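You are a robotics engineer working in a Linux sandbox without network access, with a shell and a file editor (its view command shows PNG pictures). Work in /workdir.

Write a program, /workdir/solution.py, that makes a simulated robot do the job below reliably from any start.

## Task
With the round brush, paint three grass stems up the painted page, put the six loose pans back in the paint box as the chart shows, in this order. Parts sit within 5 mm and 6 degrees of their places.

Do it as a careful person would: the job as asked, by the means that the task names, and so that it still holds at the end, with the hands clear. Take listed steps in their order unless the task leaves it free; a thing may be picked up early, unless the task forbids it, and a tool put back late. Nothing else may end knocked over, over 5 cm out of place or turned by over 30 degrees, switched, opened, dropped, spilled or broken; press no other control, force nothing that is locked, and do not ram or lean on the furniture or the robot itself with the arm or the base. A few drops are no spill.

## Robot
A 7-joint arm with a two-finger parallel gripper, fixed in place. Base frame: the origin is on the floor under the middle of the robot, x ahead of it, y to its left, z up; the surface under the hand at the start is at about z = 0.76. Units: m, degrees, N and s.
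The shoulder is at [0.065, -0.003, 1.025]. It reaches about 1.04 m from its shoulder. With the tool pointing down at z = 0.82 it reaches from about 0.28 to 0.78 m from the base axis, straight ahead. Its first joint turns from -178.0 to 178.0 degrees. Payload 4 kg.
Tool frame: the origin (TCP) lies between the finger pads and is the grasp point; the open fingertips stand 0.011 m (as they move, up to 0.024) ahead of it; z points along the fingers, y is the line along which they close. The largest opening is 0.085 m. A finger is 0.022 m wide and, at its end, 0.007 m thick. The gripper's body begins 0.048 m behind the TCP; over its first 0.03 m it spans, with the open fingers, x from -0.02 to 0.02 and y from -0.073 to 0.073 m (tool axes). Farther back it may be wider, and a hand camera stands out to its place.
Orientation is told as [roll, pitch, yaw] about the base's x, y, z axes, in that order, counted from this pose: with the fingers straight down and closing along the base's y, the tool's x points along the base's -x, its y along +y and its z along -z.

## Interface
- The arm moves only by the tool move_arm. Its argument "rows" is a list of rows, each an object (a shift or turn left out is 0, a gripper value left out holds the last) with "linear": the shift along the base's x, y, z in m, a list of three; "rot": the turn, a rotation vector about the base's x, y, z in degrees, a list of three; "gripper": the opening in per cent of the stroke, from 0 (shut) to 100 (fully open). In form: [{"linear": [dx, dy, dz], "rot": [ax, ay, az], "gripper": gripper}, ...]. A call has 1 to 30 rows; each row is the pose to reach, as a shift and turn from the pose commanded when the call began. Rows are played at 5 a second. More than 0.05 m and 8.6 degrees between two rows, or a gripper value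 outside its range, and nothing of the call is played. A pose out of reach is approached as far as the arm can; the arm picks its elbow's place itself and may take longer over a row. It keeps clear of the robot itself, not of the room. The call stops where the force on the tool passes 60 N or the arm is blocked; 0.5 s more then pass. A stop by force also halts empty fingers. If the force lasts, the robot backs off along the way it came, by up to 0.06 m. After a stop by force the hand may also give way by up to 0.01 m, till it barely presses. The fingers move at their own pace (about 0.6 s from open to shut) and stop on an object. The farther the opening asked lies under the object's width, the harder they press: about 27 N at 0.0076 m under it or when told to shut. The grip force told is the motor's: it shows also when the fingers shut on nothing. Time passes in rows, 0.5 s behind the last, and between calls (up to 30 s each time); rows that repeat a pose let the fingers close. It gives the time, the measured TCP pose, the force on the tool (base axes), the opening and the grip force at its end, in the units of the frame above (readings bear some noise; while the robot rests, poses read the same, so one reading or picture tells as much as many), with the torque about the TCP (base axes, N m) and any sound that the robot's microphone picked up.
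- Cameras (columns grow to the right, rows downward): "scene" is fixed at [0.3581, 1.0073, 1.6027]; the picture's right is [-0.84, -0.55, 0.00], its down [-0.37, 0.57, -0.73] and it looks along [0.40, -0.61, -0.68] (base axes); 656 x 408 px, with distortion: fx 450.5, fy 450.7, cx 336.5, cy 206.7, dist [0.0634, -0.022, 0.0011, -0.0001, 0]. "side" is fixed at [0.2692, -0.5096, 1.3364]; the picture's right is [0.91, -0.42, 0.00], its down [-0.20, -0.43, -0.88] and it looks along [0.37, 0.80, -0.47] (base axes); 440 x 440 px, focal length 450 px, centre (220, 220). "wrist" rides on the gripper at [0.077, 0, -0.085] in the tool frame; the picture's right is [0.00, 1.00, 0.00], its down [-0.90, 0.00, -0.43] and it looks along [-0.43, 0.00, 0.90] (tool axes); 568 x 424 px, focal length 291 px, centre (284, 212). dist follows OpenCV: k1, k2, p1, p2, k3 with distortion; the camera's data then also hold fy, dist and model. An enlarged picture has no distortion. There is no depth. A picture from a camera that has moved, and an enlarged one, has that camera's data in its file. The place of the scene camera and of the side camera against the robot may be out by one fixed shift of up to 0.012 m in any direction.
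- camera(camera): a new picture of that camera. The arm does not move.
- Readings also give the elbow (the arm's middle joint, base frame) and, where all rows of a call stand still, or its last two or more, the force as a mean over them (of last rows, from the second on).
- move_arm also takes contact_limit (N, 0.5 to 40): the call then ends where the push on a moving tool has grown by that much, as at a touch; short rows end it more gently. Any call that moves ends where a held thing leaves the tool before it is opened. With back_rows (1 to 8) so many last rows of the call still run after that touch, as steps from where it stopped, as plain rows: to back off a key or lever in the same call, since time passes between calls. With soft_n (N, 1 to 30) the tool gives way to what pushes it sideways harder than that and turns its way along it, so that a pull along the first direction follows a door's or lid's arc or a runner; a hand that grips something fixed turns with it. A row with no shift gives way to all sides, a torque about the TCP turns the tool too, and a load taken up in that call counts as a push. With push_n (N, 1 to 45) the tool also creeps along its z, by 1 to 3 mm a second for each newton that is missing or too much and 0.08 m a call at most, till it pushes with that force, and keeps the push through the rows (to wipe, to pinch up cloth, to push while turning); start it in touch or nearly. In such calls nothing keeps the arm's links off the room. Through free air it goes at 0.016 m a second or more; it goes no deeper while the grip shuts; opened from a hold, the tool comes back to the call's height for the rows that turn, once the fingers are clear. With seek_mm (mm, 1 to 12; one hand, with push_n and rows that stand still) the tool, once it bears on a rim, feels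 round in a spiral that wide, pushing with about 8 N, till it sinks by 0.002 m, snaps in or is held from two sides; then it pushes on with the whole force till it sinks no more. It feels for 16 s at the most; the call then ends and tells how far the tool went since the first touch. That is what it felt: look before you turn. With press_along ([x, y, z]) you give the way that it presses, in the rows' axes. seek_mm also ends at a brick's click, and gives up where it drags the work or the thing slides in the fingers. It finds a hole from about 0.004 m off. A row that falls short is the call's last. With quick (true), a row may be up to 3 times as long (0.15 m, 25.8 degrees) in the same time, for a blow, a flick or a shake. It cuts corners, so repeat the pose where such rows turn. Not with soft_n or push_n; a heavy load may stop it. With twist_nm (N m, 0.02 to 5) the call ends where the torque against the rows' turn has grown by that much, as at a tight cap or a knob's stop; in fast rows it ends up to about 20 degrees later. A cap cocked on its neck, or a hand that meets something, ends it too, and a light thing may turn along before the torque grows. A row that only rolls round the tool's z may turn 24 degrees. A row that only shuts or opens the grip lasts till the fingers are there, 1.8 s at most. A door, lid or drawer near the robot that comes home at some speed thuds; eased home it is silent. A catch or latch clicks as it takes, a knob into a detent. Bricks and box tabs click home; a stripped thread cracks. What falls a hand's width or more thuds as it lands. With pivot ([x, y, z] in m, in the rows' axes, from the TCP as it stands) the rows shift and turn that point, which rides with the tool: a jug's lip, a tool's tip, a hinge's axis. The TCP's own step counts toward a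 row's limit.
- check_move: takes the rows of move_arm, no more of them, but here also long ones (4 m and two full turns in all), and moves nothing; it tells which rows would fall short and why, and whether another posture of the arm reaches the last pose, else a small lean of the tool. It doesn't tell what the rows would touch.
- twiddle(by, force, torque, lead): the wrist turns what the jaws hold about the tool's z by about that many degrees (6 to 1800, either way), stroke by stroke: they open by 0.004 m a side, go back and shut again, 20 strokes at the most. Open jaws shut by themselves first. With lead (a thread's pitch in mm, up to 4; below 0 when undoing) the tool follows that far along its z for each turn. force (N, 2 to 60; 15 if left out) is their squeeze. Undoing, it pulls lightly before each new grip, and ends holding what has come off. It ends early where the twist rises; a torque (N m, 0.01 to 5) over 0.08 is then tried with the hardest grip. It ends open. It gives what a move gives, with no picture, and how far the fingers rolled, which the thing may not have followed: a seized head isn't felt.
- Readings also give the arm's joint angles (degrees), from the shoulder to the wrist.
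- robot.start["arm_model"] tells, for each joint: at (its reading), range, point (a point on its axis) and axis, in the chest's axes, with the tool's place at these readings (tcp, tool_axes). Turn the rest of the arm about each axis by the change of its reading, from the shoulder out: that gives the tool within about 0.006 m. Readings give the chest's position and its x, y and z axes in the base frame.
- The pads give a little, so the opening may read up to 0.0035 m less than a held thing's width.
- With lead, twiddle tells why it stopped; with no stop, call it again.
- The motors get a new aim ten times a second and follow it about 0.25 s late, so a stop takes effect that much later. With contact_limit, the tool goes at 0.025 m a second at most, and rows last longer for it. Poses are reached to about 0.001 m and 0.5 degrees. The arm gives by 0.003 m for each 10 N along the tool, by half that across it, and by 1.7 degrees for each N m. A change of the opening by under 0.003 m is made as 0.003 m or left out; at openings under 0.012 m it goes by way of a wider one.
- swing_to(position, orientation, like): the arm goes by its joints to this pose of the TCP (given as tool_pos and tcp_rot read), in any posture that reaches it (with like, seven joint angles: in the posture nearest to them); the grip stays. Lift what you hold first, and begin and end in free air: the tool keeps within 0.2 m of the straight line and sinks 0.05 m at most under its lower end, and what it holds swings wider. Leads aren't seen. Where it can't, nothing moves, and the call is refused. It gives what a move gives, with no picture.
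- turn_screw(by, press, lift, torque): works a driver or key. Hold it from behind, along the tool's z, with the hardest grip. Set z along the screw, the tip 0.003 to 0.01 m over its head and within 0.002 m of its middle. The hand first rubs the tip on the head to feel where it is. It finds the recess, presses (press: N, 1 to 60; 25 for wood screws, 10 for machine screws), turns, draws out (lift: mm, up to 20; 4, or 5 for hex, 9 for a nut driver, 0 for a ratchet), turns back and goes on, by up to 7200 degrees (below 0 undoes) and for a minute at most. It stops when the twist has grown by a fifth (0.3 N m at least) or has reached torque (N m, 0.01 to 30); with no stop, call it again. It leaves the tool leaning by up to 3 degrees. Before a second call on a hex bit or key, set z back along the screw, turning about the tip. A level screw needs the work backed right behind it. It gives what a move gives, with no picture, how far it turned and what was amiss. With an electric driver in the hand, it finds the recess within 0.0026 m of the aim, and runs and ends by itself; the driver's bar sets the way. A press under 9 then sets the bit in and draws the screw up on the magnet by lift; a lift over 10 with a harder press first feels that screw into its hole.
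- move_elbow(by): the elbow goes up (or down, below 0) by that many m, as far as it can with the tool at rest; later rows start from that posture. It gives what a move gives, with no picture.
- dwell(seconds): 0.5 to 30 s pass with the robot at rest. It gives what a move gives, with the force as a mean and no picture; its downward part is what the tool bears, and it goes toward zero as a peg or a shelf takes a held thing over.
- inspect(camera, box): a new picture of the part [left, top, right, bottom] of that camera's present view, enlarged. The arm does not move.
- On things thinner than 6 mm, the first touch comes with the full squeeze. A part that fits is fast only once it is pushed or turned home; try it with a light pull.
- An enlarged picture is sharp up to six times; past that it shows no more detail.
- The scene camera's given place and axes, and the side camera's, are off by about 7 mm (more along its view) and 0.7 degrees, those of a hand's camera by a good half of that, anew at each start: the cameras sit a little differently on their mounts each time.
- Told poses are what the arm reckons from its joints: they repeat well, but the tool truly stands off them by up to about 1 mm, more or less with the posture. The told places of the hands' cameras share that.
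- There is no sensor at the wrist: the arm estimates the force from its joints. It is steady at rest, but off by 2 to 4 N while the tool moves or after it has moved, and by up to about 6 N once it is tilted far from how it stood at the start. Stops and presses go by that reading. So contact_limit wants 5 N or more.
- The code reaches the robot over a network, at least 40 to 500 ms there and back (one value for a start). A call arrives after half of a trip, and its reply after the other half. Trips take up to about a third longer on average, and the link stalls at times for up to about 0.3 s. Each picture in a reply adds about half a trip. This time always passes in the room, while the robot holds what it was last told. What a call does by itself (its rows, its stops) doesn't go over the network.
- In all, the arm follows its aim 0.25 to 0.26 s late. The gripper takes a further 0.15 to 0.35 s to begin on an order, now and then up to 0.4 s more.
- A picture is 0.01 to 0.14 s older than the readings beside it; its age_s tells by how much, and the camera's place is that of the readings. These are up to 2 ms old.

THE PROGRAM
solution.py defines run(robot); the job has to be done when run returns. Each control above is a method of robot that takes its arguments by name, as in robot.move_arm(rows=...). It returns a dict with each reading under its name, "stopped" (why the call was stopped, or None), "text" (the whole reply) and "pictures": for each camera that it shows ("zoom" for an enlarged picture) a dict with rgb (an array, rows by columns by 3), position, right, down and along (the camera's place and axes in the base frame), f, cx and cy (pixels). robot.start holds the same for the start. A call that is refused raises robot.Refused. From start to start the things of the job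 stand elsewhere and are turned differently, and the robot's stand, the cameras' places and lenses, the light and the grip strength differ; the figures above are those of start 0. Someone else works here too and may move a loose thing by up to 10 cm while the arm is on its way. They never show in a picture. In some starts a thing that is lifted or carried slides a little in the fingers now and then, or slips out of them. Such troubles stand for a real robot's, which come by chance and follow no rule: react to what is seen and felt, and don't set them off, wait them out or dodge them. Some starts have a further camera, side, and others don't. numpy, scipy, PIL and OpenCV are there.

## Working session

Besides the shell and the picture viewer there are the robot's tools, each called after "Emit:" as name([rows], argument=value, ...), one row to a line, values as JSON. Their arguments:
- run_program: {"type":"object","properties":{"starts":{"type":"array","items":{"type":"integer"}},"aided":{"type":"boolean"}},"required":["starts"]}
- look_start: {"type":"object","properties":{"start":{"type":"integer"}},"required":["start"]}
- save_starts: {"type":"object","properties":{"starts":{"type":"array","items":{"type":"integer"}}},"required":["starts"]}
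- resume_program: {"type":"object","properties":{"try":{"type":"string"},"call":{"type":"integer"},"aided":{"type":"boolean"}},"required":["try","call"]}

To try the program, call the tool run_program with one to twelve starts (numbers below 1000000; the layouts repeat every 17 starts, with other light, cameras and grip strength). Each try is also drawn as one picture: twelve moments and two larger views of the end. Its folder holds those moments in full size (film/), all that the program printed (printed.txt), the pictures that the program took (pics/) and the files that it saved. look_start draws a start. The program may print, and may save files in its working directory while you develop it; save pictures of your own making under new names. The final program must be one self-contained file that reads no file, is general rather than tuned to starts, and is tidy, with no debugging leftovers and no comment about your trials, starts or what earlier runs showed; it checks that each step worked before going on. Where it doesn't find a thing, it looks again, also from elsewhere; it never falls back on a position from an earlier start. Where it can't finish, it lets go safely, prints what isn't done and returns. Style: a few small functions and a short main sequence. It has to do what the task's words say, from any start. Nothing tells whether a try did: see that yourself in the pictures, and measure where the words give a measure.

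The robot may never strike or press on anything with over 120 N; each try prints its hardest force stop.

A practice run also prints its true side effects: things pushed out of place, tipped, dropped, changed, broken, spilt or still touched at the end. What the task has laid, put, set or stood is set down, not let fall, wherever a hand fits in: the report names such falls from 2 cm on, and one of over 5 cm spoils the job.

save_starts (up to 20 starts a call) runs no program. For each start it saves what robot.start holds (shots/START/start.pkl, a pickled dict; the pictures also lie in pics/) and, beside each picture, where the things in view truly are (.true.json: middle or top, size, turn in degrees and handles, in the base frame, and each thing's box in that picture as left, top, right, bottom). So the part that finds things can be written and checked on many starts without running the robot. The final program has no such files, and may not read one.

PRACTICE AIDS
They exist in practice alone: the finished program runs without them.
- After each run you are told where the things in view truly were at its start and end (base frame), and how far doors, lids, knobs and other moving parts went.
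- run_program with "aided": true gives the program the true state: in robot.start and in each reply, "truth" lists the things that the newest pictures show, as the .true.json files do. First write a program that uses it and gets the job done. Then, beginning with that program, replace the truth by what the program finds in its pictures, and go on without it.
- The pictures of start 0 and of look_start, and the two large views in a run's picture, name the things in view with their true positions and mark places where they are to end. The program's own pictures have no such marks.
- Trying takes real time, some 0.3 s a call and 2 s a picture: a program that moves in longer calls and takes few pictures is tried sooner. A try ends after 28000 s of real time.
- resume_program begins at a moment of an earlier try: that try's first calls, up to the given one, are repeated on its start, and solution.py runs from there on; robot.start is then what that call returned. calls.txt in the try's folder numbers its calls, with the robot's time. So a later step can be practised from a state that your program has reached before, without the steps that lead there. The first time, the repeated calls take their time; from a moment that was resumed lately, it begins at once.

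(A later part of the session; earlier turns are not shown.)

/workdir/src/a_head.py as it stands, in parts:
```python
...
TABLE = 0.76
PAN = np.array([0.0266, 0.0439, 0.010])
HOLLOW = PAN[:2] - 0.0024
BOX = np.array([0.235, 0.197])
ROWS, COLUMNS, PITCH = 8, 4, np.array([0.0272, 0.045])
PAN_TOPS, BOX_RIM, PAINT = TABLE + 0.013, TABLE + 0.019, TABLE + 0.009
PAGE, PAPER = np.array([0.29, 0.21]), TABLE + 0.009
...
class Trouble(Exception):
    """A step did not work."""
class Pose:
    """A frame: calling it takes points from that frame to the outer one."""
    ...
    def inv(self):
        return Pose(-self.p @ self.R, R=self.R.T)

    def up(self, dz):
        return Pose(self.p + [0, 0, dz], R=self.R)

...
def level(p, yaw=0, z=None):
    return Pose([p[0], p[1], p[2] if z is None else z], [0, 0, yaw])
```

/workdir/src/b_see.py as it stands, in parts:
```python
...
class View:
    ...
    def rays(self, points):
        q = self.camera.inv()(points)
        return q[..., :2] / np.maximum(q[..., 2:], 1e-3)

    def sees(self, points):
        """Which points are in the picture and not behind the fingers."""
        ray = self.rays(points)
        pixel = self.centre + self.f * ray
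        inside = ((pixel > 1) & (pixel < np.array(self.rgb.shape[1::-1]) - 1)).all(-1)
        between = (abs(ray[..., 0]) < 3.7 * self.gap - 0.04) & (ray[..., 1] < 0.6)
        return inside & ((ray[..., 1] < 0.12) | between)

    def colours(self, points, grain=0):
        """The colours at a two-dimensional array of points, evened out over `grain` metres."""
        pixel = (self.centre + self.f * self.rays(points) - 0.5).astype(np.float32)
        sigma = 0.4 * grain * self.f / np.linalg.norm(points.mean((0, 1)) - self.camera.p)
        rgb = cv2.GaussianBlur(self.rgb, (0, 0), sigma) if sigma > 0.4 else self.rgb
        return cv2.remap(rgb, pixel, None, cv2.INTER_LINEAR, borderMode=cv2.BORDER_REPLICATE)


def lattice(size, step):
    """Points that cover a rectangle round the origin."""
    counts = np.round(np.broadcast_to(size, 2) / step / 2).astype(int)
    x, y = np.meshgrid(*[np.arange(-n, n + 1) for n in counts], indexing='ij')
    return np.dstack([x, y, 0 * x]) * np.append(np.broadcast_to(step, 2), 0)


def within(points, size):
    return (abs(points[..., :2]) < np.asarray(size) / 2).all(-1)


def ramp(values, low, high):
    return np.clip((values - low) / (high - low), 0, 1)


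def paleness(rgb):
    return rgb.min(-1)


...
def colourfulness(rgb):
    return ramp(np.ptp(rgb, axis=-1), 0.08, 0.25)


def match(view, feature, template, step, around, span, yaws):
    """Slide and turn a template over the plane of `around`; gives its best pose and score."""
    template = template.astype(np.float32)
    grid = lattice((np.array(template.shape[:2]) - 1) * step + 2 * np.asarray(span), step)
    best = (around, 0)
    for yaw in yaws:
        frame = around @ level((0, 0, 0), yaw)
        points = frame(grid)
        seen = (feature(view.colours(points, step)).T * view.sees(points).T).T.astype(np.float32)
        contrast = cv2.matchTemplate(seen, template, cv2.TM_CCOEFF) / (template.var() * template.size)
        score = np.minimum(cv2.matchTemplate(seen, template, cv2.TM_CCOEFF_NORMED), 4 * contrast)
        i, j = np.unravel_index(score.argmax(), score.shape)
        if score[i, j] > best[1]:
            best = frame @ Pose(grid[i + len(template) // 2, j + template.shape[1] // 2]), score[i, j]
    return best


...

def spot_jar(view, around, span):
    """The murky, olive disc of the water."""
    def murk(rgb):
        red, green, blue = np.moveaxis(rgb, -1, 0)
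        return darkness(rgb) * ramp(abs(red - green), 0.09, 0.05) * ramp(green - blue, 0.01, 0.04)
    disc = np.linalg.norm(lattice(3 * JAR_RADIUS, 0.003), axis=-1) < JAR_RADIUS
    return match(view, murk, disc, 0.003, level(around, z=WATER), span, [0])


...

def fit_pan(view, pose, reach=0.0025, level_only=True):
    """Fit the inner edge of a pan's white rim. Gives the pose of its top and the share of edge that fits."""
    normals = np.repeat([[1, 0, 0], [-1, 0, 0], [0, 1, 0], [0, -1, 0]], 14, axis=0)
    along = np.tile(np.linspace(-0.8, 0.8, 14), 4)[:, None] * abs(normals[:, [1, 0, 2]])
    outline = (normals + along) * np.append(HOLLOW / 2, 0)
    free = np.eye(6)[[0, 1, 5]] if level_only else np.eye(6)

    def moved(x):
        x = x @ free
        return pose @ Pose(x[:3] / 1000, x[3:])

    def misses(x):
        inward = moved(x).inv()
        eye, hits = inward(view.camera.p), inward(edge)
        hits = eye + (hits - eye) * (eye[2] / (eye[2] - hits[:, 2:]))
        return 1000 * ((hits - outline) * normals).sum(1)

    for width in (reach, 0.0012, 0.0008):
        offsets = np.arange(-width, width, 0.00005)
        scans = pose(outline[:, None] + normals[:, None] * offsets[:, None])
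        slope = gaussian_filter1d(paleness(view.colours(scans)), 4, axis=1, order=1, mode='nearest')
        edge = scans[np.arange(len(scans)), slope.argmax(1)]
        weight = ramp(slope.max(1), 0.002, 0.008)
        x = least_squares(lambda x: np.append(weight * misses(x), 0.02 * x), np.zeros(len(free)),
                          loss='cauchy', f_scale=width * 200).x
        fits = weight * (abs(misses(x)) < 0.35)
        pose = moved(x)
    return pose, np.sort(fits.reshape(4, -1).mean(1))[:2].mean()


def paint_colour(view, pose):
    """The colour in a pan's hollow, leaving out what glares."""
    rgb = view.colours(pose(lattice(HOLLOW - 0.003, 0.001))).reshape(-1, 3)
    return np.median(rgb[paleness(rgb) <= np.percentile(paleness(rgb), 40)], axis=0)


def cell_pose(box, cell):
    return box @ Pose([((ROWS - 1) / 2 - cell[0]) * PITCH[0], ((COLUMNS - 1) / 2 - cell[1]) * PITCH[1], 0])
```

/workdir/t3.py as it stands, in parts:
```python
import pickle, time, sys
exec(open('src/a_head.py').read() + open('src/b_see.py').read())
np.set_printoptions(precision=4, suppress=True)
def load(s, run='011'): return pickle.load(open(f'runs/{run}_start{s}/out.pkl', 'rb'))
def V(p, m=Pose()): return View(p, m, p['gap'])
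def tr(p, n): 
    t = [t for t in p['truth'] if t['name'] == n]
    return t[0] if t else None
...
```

View /workdir/v/a.png

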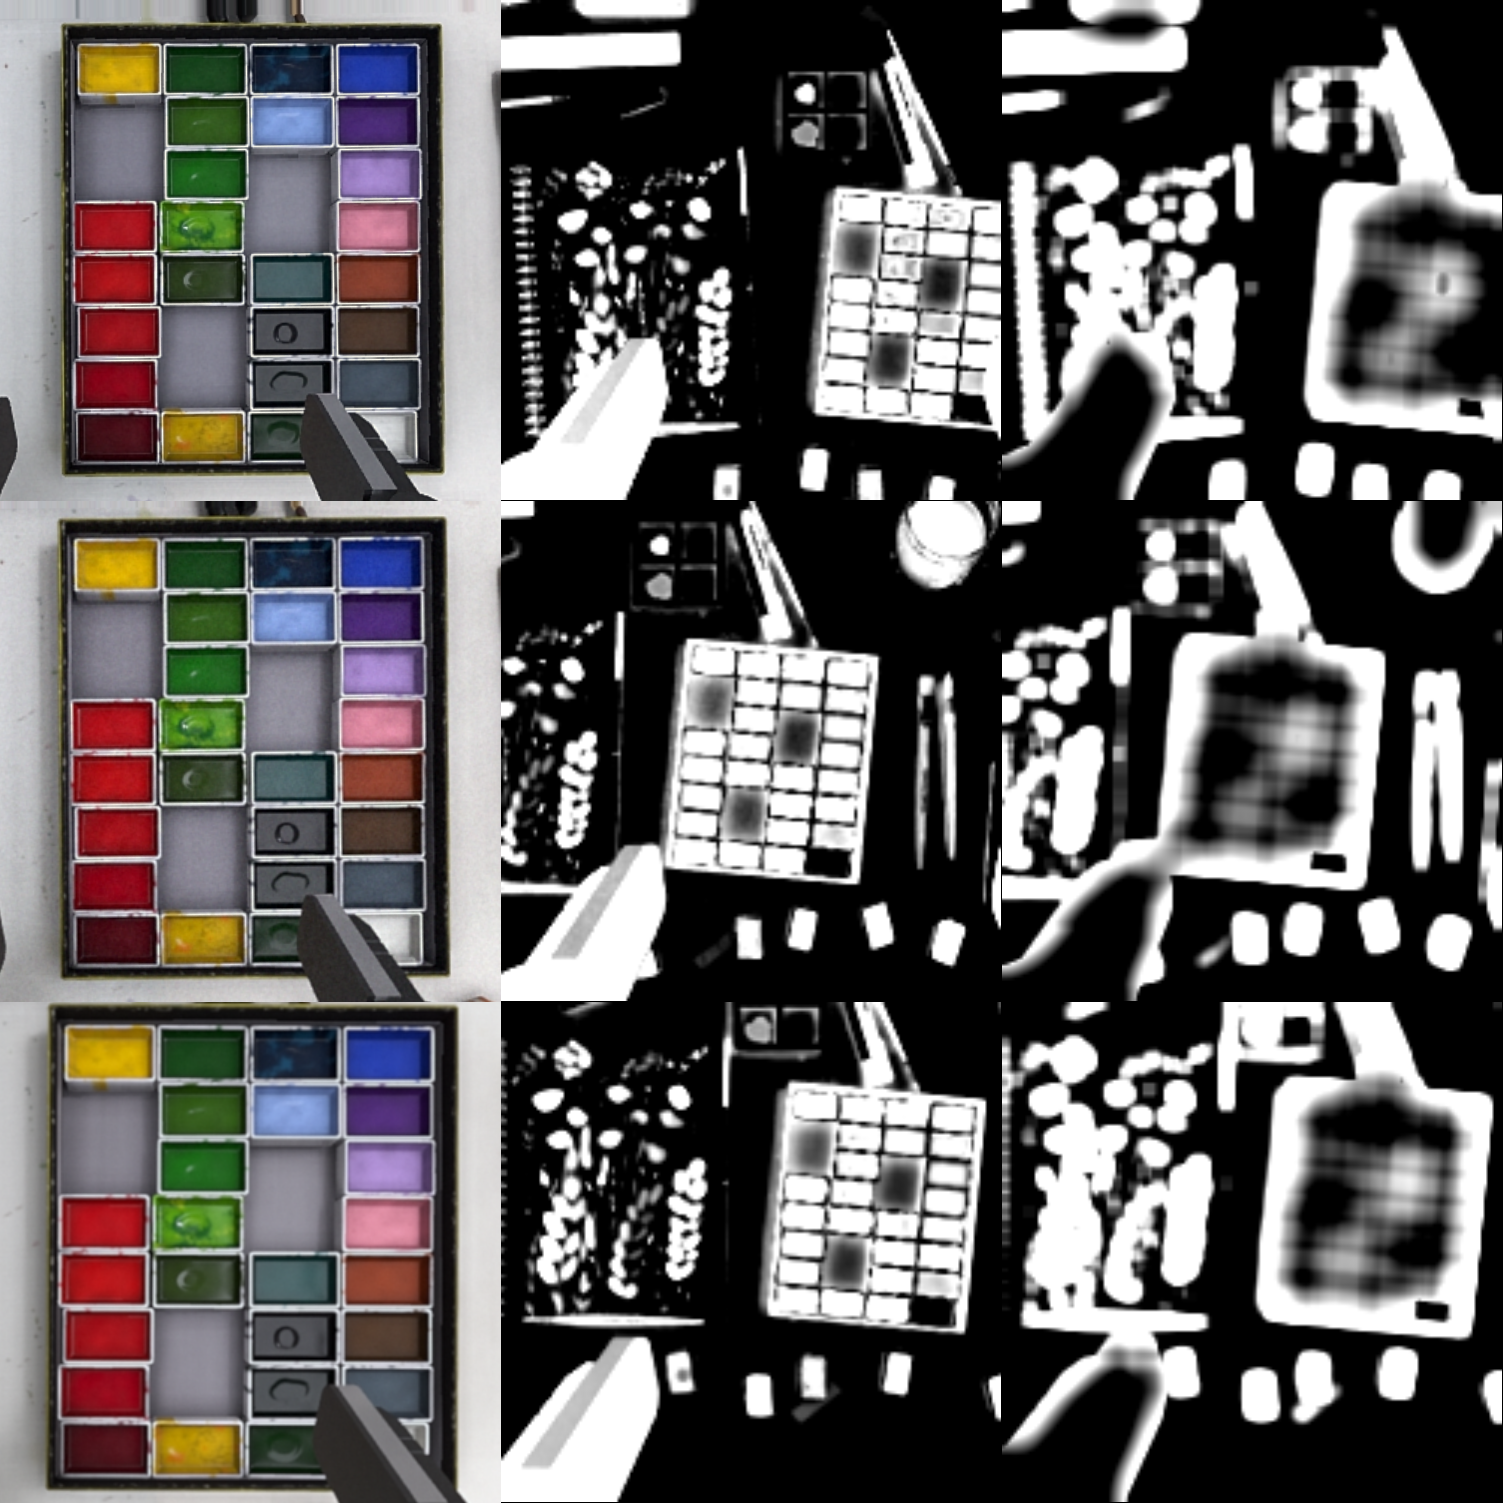

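```bash
cd /workdir; python - <<'EOF'
s = open('src/b_see.py').read()
a = s.index('def match'); b = s.index('def spot_jar')
s = s[:a] + '''def match(view, feature, template, step, around, span, yaws, ignore=None):
    """Slide and turn a template over the plane of `around`; gives its best pose and score."""
    template = template.astype(np.float32)
    grid = lattice((np.array(template.shape) - 1) * step + 2 * np.asarray(span), step)
    best = (around, 0)
    for yaw in yaws:
        frame = around @ level((0, 0, 0), yaw)
        points = frame(grid)
        valid = view.sees(points) & (True if ignore is None else ~ignore(points))
        seen = (feature(view.colours(points, step)) * valid).astype(np.float32)
        contrast = cv2.matchTemplate(seen, template, cv2.TM_CCOEFF) / (template.var() * template.size)
        score = np.minimum(cv2.matchTemplate(seen, template, cv2.TM_CCOEFF_NORMED), 4 * contrast)
        i, j = np.unravel_index(score.argmax(), score.shape)
        if score[i, j] > best[1]:
            best = frame @ Pose(grid[i + len(template) // 2, j + template.shape[1] // 2]), score[i, j]
    return best


def footprint(pose, size):
    return lambda points: within(pose.inv()(points), size)


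def spot_box(view, around):
    grid = lattice(BOX + 0.04, 0.004)
    return match(view, ink, within(grid, BOX), 0.004, level(around, z=PAN_TOPS), 0.4, range(-30, 31, 3))


def spot_rims(view, box, heights=(0,)):
    """The lattice of the pans' white rims, tried at several heights."""
    grid = lattice(PITCH * [ROWS, COLUMNS] + 0.008, 0.001)
    off = abs((grid[..., :2] / PITCH + 0.5) % 1 - 0.5) * PITCH
    rims = np.exp(-(off.min(-1) / 0.0014) ** 2) * within(grid, PITCH * [ROWS, COLUMNS] + 0.001)
    return max((match(view, paleness, rims, 0.001, box.up(dz), 0.02, np.arange(-4, 4.1, 1)) for dz in heights),
               key=lambda found: found[1])


def spot_page(view, around, span, yaws, box):
    """A sheet covered with small marks, its spiral included."""
    def marked(rgb):
        pale = paleness(rgb)
        marks = ramp(cv2.morphologyEx(pale, cv2.MORPH_BLACKHAT, np.ones((7, 7))), 0.06, 0.15)
        return cv2.morphologyEx(marks, cv2.MORPH_CLOSE, np.ones((7, 7)))
    sheet = within(lattice(PAGE + 0.04, 0.0025) - [0, 0.005, 0], PAGE + [-0.006, 0.012])
    return match(view, marked, sheet, 0.0025, around, span, yaws, footprint(box, BOX + 0.02))


''' + s[b:]
a = s.index('def fit_pan'); b = s.index('def paint_colour')
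s = s[:a] + '''def fit_pan(view, pose, reach=0.0025, level_only=True):
    """Fit the inner edge of a pan's white rim. Gives the pose of its top and the share of edge that fits."""
    normals = np.repeat([[1, 0, 0], [-1, 0, 0], [0, 1, 0], [0, -1, 0]], 14, axis=0)
    along = np.tile(np.linspace(-0.8, 0.8, 14), 4)[:, None] * abs(normals[:, [1, 0, 2]])
    outline = (normals + along) * np.append(HOLLOW / 2, 0)
    free = np.eye(7)[[0, 1, 5, 6] if level_only else slice(6)]

    def misses(x):
        """How far the edge points lie off the outline, in mm, with x = shift, turn and the rim's blur."""
        inward = (pose @ Pose(x[:3] / 1000, x[3:6])).inv()
        eye, hits = inward(view.camera.p), inward(edge)
        hits = eye + (hits - eye) * (eye[2] / (eye[2] - hits[:, 2:]))
        return 1000 * ((hits - outline) * normals).sum(1) + x[6]

    for width in (reach, 0.0015, 0.001):
        scans = pose(outline[:, None] + normals[:, None] * np.arange(-width, width, 0.00005)[:, None])
        slope = gaussian_filter1d(paleness(view.colours(scans)), 4, axis=1, order=1, mode='nearest')
        edge = scans[np.arange(len(scans)), slope.argmax(1)]
        weight = ramp(slope.max(1), 0.001, 0.005)
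        x = least_squares(lambda x: np.append(weight * misses(x @ free), 0.02 * x), np.zeros(len(free)),
                          loss='cauchy', f_scale=width * 150).x @ free
        fits = weight * (abs(misses(x)) < 0.3)
        pose = pose @ Pose(x[:3] / 1000, x[3:6])
    return pose, np.sort(fits.reshape(4, -1).mean(1))[:2].mean()


''' + s[b:]
s += '''def pans_in(view, box):
    """The fitted poses of the pans that stand in the box's cells and show clearly."""
    pans = {}
    for cell in np.ndindex(ROWS, COLUMNS):
        place = cell_pose(box, cell)
        if view.sees(place(lattice(PAN[:2], PAN[:2] / 2))).all():
            pan, share = fit_pan(view, place)
            if share > 0.6:
                pans[cell] = pan
    return pans


def find_mount(views, box):
    """The camera's offset from its told place, such that all views agree on where the pans are."""
    lattices = [spot_rims(view, box, np.arange(-0.015, 0.016, 0.003))[0] for view in views]
    seen = [{cell: view.camera.inv()(pan.p) for cell, pan in pans_in(view, rims).items()}
            for view, rims in zip(views, lattices)]
    cells = [cell for cell in np.ndindex(ROWS, COLUMNS) if sum(cell in rays for rays in seen) > 1]
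    if len(cells) < 6:
        raise Trouble('the pans in the box do not show clearly')

    def disagreement(x):
        errors = [0.3 * x * [0.2, 0.2, 0.2, 2, 2, 2]]
        cameras = [view.camera @ Pose(x[:3] / 1000, x[3:]) for view in views]
        for cell in cells:
            hits = np.array([cast(camera, rays[cell], PAN_TOPS) for camera, rays in zip(cameras, seen) if cell in rays])
            errors.append(1000 * (hits - hits.mean(0)).ravel())
        return np.concatenate(errors)

    r = least_squares(disagreement, np.zeros(6), loss='soft_l1', f_scale=0.3)
    print('mount', r.x.round(2), len(cells), [len(s) for s in seen], np.std(r.fun[6:]).round(2), [round((l.p[2] - PAN_TOPS)*1000) for l in lattices])
    return Pose(r.x[:3] / 1000, r.x[3:])


def cast(camera, ray, z):
    """Where a ray of the camera meets the level plane at z."""
    way = camera.R @ ray
    return camera.p + way * (z - camera.p[2]) / way[2]


'''
open('src/b_see.py', 'w').write(s)
EOF
cat > t4.py <<'EOF'
from t3 import *
OFF = {0: (0, 0), 1: (-.05, -.05), 8: (-.1, -.05), 10: (0, -.1), 13: (-.1, -.05), 14: (-.05, .1), 16: (0, 0)}
for s in (0,1,3,5,8,10,13,14,16):
    D = load(s); v = V(D['survey']); c = tr(D['survey'], 'painted page')['centre'][:2]
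    box, sb = spot_box(v, (0.7, 0.2)); m = Pose()
    if s in OFF:
        t0 = time.time(); m = find_mount([V(D[n]) for n in ('box1', 'box2', 'box3')], box); t0 = time.time() - t0
        for n in ('box1', 'box2', 'box3'):
            w = V(D[n], m); g, sg = spot_rims(w, box); P = pans_in(w, g)
            print('   ', n, round(sg, 2), len(P), [(P[c].p[:2] - OFF[s]).round(4) for c in [(0, 0), (4, 1), (1, 2)] if c in P], round(t0, 1))
    v = V(D['survey'], m)
    page, sp = spot_page(v, level((0.7, 0.3, PAPER)), 0.35, range(-24, 25, 3), box)
    p2, s2 = spot_page(V(D['page'], m), page, 0.04, np.arange(-6, 6.1, 1), box)
    print(s, 'page', page.p[:2] - c, round(page.yaw), round(sp, 2), p2.p[:2] - c, round(p2.yaw), round(s2, 2), tr(D['survey'], 'round brush')['yaw'] - 90)
EOF
python t4.py
```

```text
mount [ 1.49 -1.68 -0.23 -0.12  0.11 -0.18] 14 [12, 13, 15] 0.09 [0, 0, 0]
    box1 0.44 12 [array([0.7306, 0.2035]), array([0.8079, 0.1491])] 5.8
    box2 0.41 12 [array([0.7306, 0.2033]), array([0.8081, 0.1491])] 5.8
    box3 0.44 14 [array([0.8437, 0.2363]), array([0.808 , 0.1493])] 5.8
0 page [0.009  0.0178] 3 0.64 [-0.0029  0.0047] 3 0.65 2.0
mount [-1.11 -0.38  0.85  0.08 -0.1   0.17] 15 [17, 12, 15] 0.08 [0, 0, 0]
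    box1 0.46 14 [array([0.7293, 0.202 ])] 5.3
    box2 0.42 11 [array([0.7292, 0.202 ]), array([0.8066, 0.148 ])] 5.3
    box3 0.47 12 [array([0.8419, 0.2348])] 5.3
1 page [-0.0026  0.0165] -3 0.52 [-0.0051  0.0166] -2 0.64 -2.0
3 page [-0.0045  0.0195] 0 0.54 [-0.0045  0.022 ] 1 0.63 0.0
5 page [0.002  0.0185] 0 0.64 [-0.0001  0.0059] 2 0.64 0.0
mount [ 1.44  0.66 -8.06  0.34  0.25  0.02] 8 [15, 12, 6] 0.07 [-9, -9, -6]
    box1 0.45 14 [array([0.8426, 0.2353]), array([0.7296, 0.2026])] 5.6
    box2 0.39 10 [array([0.8425, 0.2354]), array([0.8069, 0.1482])] 5.6
    box3 0.45 15 [array([0.7297, 0.2029]), array([0.8067, 0.1481])] 5.6
8 page [ 0.0108 -0.0236] 3 0.39 [-0.0032  0.0057] 3 0.65 3.0
mount [-0.22  0.41  4.6   0.12 -0.47 -0.27] 7 [11, 6, 9] 0.04 [6, 3, 6]
    box1 0.49 11 [array([0.8413, 0.2362]), array([0.8063, 0.1489])] 5.5
    box2 0.43 6 [array([0.7289, 0.2028])] 5.5
    box3 0.48 12 [array([0.7289, 0.203 ])] 5.5
10 page [-0.0043  0.0193] -3 0.65 [-0.0043  0.0193] -3 0.63 -3.0
mount [-1.06  0.27 -4.94 -0.01  0.16 -0.14] 8 [7, 9, 9] 0.04 [-6, -6, -3]
    box1 0.43 6 [] 6.4
    box2 0.41 6 [array([0.8424, 0.2368])] 6.4
    box3 0.45 9 [array([0.7296, 0.2041])] 6.4
13 page [0.0095 0.019 ] 0 0.42 [-0.0032  0.0144] -2 0.65 0.0
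mount [ 0.01 -1.45 -3.37  0.18  0.18  0.  ] 8 [13, 9, 9] 0.06 [-3, -3, -3]
    box1 0.47 11 [array([0.8426, 0.2351]), array([0.7301, 0.202 ]), array([0.8075, 0.1479])] 5.8
    box2 0.43 10 [array([0.7303, 0.2019])] 5.8
    box3 0.48 8 [array([0.7303, 0.2021])] 5.8
14 page [0.0713 0.0124] -3 0.5 [0.0312 0.0128] 3 0.39 -2.0
mount [-2.3   2.05  6.97  0.05  0.07  0.01] 11 [13, 8, 16] 0.05 [6, 9, 9]
    box1 0.44 15 [array([0.7289, 0.2025])] 5.3
    box2 0.41 6 [] 5.3
    box3 0.45 16 [array([0.7289, 0.2024]), array([0.8063, 0.1483])] 5.3
16 page [-0.0035  0.017 ] 0 0.63 [-0.006  0.017] -1 0.62 -1.0
```

```bash
cd /workdir; python - <<'EOF'
s = open('src/b_see.py').read()
s = s.replace('''        valid = view.sees(points) & (True if ignore is None else ~ignore(points))
        seen = (feature(view.colours(points, step)) * valid).astype(np.float32)
''', '''        seen = np.where(view.sees(points), feature(view.colours(points, step)), template.mean() / 2)
        seen = (seen if ignore is None else seen * ~ignore(points)).astype(np.float32)
''')
s = s.replace("within(lattice(PAGE + 0.04, 0.0025) - [0, 0.005, 0], PAGE + [-0.006, 0.012])", "within(lattice(PAGE + 0.05, 0.0025) - [-0.004, 0.015, 0], PAGE + [-0.006, 0.006])")
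s = s.replace("fits = weight * (abs(misses(x)) < 0.3)", "fits = weight * (abs(misses(x)) < 0.2 + 400 * np.linalg.norm(pose.p - view.camera.p) / view.f)")
s += '''def loose_pans(view, around, span, ignore):
    """The pans that lie on the table, as (pose, colour)."""
    points = level(around, z=TABLE + PAN[2])(lattice(2 * np.asarray(span), 0.001))
    blobs = (colourfulness(view.colours(points)) > 0.35) & view.sees(points) & ~ignore(points)
    blobs = cv2.morphologyEx(blobs.astype(np.uint8), cv2.MORPH_OPEN, np.ones((3, 3)))
    pans = []
    for contour in cv2.findContours(blobs, cv2.RETR_EXTERNAL, cv2.CHAIN_APPROX_NONE)[0]:
        (j, i), size, angle = cv2.minAreaRect(contour)
        if np.allclose(sorted(size), HOLLOW * 1000, atol=7):
            yaw = (-angle if size[0] > size[1] else 90 - angle)
            pan, share = fit_pan(view, level(points[round(i), round(j)], (yaw + 40) % 180 - 40))
            if share > 0.5:
                pans.append((pan, paint_colour(view, pan)))
    return pans


def read_chart(view, colours, filled):
    """Find the grid on the wall that repeats the colours of the filled cells; gives all its colours and a score."""
    wall = Pose([1.15, view.camera.p[1] + 0.2, 0.95], [0, -90, 0])
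    known = colours[filled] - colours[filled].mean(0)
    best = (None, 0)
    for width in np.geomspace(0.05, 0.12, 24):
        for height in width / np.geomspace(1.6, 2.6, 12):
            points = wall(lattice([0.7, 1.4], np.array([height, width]) / 6))[::-1, ::-1]
            rgb = view.colours(points, height / 4)
            grids = np.lib.stride_tricks.sliding_window_view(rgb, (6 * ROWS - 5, 6 * COLUMNS - 5), (0, 1))
            grids = np.moveaxis(grids[..., ::6, ::6], 2, -1)
            seen = grids[:, :, filled] - grids[:, :, filled].mean(2, keepdims=True)
            score = np.einsum('ijkl,kl->ij', seen, known) / np.sqrt(((seen ** 2).sum((2, 3)) + 0.01) * (known ** 2).sum())
            at = np.unravel_index(score.argmax(), score.shape)
            if score[at] > best[1]:
                best = grids[at] * colours[filled].mean(0) / grids[at][filled].mean(0), score[at], width, height, points[at]
    return best


def colour_gap(a, b):
    """How unlike two colours are, mostly by hue."""
    a, b = [cv2.cvtColor(np.clip(np.float32([[c]]), 0, 1), cv2.COLOR_RGB2Lab)[0, 0] for c in (a, b)]
    hue = np.angle(complex(*a[1:]) / complex(*b[1:]), deg=True) if b[1:].any() else 180
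    return np.linalg.norm([hue, 0.5 * (a[0] - b[0]), 0.3 * (np.hypot(*a[1:]) - np.hypot(*b[1:]))])


'''
open('src/b_see.py', 'w').write(s)
EOF
cat > t6.py <<'EOF'
from t3 import *
for s in (0,1,8,10,13,14,16):
    D = load(s); v = V(D['survey'])
    box, sb = spot_box(v, (0.7, 0.2)); m = find_mount([V(D[n]) for n in ('box1', 'box2', 'box3')], box)
    views = [V(D[n], m) for n in ('box1', 'box2', 'box3', 'survey')]
    box = spot_rims(views[0], box)[0]
    C = np.zeros((8, 4, 3)); 
    for cell in np.ndindex(8, 4):
        p = cell_pose(box, cell)
        C[cell] = min((paint_colour(w, p) for w in views if w.sees(p(lattice(PAN[:2], PAN[:2]/2))).all()), key=min, default=(1, 1, 1))
    floor = np.ptp(C, axis=-1) + abs(C.mean(-1) - 0.53)
    o = np.argsort(floor.ravel()); filled = floor > floor.ravel()[o[5]]
    print(s, [divmod(int(k), 4) for k in sorted(o[:6])], floor.ravel()[o[:9]].round(2))
    t0 = time.time(); ch, sc, w, h, at = read_chart(V(D['chart'], m), C, filled); print('  chart', round(sc, 3), round(w, 4), round(w/h, 2), at, round(time.time()-t0, 1))
    L = loose_pans(V(D['pans'], m), box.p - [0.2, 0, 0], [0.2, 0.4], footprint(box, BOX + 0.01))
    cells = [tuple(map(int, c)) for c in np.argwhere(~filled)]
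    G = np.array([[colour_gap(ch[c], col) for p, col in L] for c in cells]); r, c = linear_sum_assignment(G)
    for i, j in zip(r, c):
        t = min((t for t in D['survey']['truth'] if 'pan' in t['name']), key=lambda t: np.linalg.norm(t['centre'] - L[j][0].p))
        print('   ', cells[i], t['name'], ((L[j][0].p - t['centre'])[:2]*1000).round(1), round(L[j][0].yaw - 90 - t['yaw'], 1), np.sort(G[i])[:3].round(0), round(G[i, j]))
    g = np.where(filled, C[..., 1] - C[..., [0, 2]].max(-1), 0); print('   green', np.unravel_index(g.argmax(), g.shape), np.sort(g.ravel())[-3:])
EOF
python t6.py
```

```text
mount [ 1.39 -1.6  -0.19 -0.1   0.12 -0.17] 16 [15, 13, 18] 0.11 [0, 0, 0]
0 [(2, 0), (2, 2), (3, 2), (5, 1), (6, 1), (7, 3)] [0.12 0.15 0.17 0.19 0.21 0.23 0.24 0.29 0.33]
  chart 0.951 0.076 2.49 [1.15   0.6243 1.0773] 3.1
    (2, 0) scarlet paint pan [ 0.5 -0.9] 0.1 [ 9. 17. 73.] 9
    (2, 2) sky blue paint pan [ 0.8 -1. ] -0.3 [ 16. 116. 140.] 16
    (5, 1) olive green paint pan [ 1.5 -1. ] -0.2 [12. 32. 61.] 12
    (6, 1) lemon yellow paint pan [ 1.4 -1.2] 0.2 [18. 27. 47.] 18
    (7, 3) orange paint pan [ 0.8 -0.5] 0.0 [15. 30. 52.] 15
   green (np.int64(3), np.int64(1)) [0.1295 0.1958 0.2036]
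mount [-1.41 -0.5   0.95  0.07 -0.05  0.2 ] 18 [19, 16, 19] 0.09 [0, 0, 0]
1 [(1, 0), (2, 0), (2, 2), (3, 2), (5, 1), (7, 3)] [0.08 0.13 0.16 0.17 0.19 0.22 0.23 0.27 0.31]
  chart 0.929 0.0852 2.6 [1.15   0.584  1.0592] 3.2
    (1, 0) lemon yellow paint pan [ 0.1 -2.2] 0.1 [ 6. 16. 55.] 55
    (2, 0) scarlet paint pan [ 0.1 -1. ] -0.9 [10. 17. 73.] 10
    (2, 2) sky blue paint pan [ 0.2 -1.7] -0.0 [  5.  76. 138.] 5
    (3, 2) mint green paint pan [ 0.6 -1.8] 0.5 [ 7. 66. 69.] 7
    (5, 1) olive green paint pan [-0.4 -1.9] -0.9 [16. 25. 61.] 16
    (7, 3) orange paint pan [-0.4 -1.9] 0.9 [29. 31. 86.] 31
   green (np.int64(2), np.int64(1)) [0.1403 0.1938 0.2353]
mount [ 1.12  0.82 -7.93  0.38  0.29  0.05] 22 [21, 18, 13] 0.1 [-9, -9, -6]
8 [(2, 0), (2, 2), (3, 2), (5, 1), (6, 1), (7, 3)] [0.1  0.16 0.18 0.19 0.2  0.22 0.23 0.3  0.34]
  chart 0.953 0.0919 2.49 [1.15   0.6356 1.067 ] 3.3
    (2, 0) scarlet paint pan [ 0.8 -0.1] 1.4 [ 9. 21. 75.] 9
    (2, 2) sky blue paint pan [ 1.  -0.4] -0.8 [ 10.  64. 126.] 10
    (3, 2) mint green paint pan [ 0.1 -0.3] 0.9 [ 8. 58. 77.] 8
    (5, 1) olive green paint pan [ 1.  -0.5] 0.4 [13. 31. 61.] 13
    (6, 1) lemon yellow paint pan [ 0.7 -0.5] -0.4 [18. 28. 46.] 18
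    (7, 3) orange paint pan [ 0.5 -0.4] -0.2 [30. 36. 88.] 36
   green (np.int64(2), np.int64(1)) [0.1399 0.1894 0.1999]
mount [-0.05  0.8   4.53  0.21 -0.52 -0.29] 17 [19, 15, 14] 0.08 [6, 3, 6]
10 [(1, 0), (2, 0), (2, 2), (3, 2), (5, 1), (7, 3)] [0.11 0.16 0.16 0.18 0.18 0.19 0.23 0.28 0.33]
  chart 0.928 0.0789 2.6 [1.15   0.5386 1.0765] 2.8
    (1, 0) lemon yellow paint pan [ 0.9 -0.7] 0.1 [10. 21. 51.] 51
    (2, 0) scarlet paint pan [-0.5 -0.1] 0.3 [10. 16. 72.] 10
    (2, 2) sky blue paint pan [-1.9 -0.6] 0.5 [  6.  70. 131.] 6
    (3, 2) mint green paint pan [-0.4 -0. ] -1.8 [12. 57. 78.] 12
    (5, 1) olive green paint pan [-0.3 -0.4] 1.1 [13. 32. 63.] 13
    (7, 3) orange paint pan [ 0.2 -0.1] 0.4 [19. 23. 74.] 19
   green (np.int64(2), np.int64(1)) [0.1303 0.1913 0.2434]
mount [-1.52  0.37 -5.09  0.    0.27 -0.02] 14 [20, 11, 12] 0.08 [-6, -3, -3]
13 [(1, 0), (2, 0), (2, 2), (3, 2), (5, 1), (7, 3)] [0.06 0.15 0.16 0.16 0.17 0.19 0.23 0.3  0.33]
  chart 0.933 0.0919 2.49 [1.15   0.6389 1.067 ] 2.8
    (1, 0) lemon yellow paint pan [0.2 0.2] -0.3 [ 5. 19. 50.] 50
    (2, 0) scarlet paint pan [-0.6  0.4] -0.1 [10. 20. 71.] 10
    (2, 2) sky blue paint pan [-0.1  0.2] -0.3 [  5.  68. 129.] 5
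    (3, 2) mint green paint pan [0.2 0.2] -0.7 [11. 57. 75.] 11
    (5, 1) olive green paint pan [-0.5  0.4] 0.5 [15. 19. 59.] 15
    (7, 3) orange paint pan [-0.1  0.2] 1.0 [28. 33. 83.] 33
   green (np.int64(2), np.int64(1)) [0.1189 0.1816 0.2141]
mount [ 0.5  -1.35 -3.39  0.22  0.07 -0.01] 15 [16, 16, 12] 0.1 [-3, -3, -3]
14 [(1, 0), (2, 0), (2, 2), (3, 2), (5, 1), (7, 3)] [0.1  0.14 0.18 0.18 0.19 0.21 0.22 0.28 0.33]
  chart 0.924 0.0852 2.6 [1.15   0.7386 1.0592] 2.8
    (1, 0) orange paint pan [ 0.7 -0.3] 0.9 [ 8. 18. 59.] 8
    (2, 0) scarlet paint pan [ 0.3 -1.5] 0.2 [13. 19. 75.] 13
    (2, 2) sky blue paint pan [ 0.5 -1.4] 0.9 [ 33.  43. 104.] 33
    (3, 2) mint green paint pan [ 0.3 -0.4] -0.2 [23. 46. 71.] 23
    (5, 1) olive green paint pan [ 0.7 -1. ] -0.2 [22. 32. 54.] 22
    (7, 3) lemon yellow paint pan [ 1.1 -0.8] -0.0 [ 8. 26. 55.] 55
   green (np.int64(2), np.int64(1)) [0.1428 0.2    0.2683]
mount [-2.24  3.2   7.3   0.37  0.08 -0.  ] 17 [18, 11, 19] 0.21 [6, 9, 9]
16 [(2, 0), (2, 2), (3, 2), (5, 1), (6, 1), (7, 3)] [0.1  0.15 0.15 0.16 0.17 0.19 0.21 0.25 0.29]
  chart 0.952 0.076 2.6 [1.15   0.603  1.0669] 2.9
    (2, 0) scarlet paint pan [-0.2 -1.2] 0.3 [10. 17. 73.] 10
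    (2, 2) sky blue paint pan [-0.7 -1.1] 0.1 [35. 37. 97.] 37
    (3, 2) mint green paint pan [-0.  -0.1] -0.6 [14. 54. 77.] 14
    (5, 1) olive green paint pan [-0.1 -0.7] 0.3 [11. 32. 62.] 11
    (6, 1) lemon yellow paint pan [ 0.1 -1.3] 0.0 [18. 27. 47.] 18
    (7, 3) orange paint pan [ 0.3 -0.1] 1.0 [22. 37. 42.] 22
   green (np.int64(2), np.int64(1)) [0.1376 0.2206 0.2767]
```

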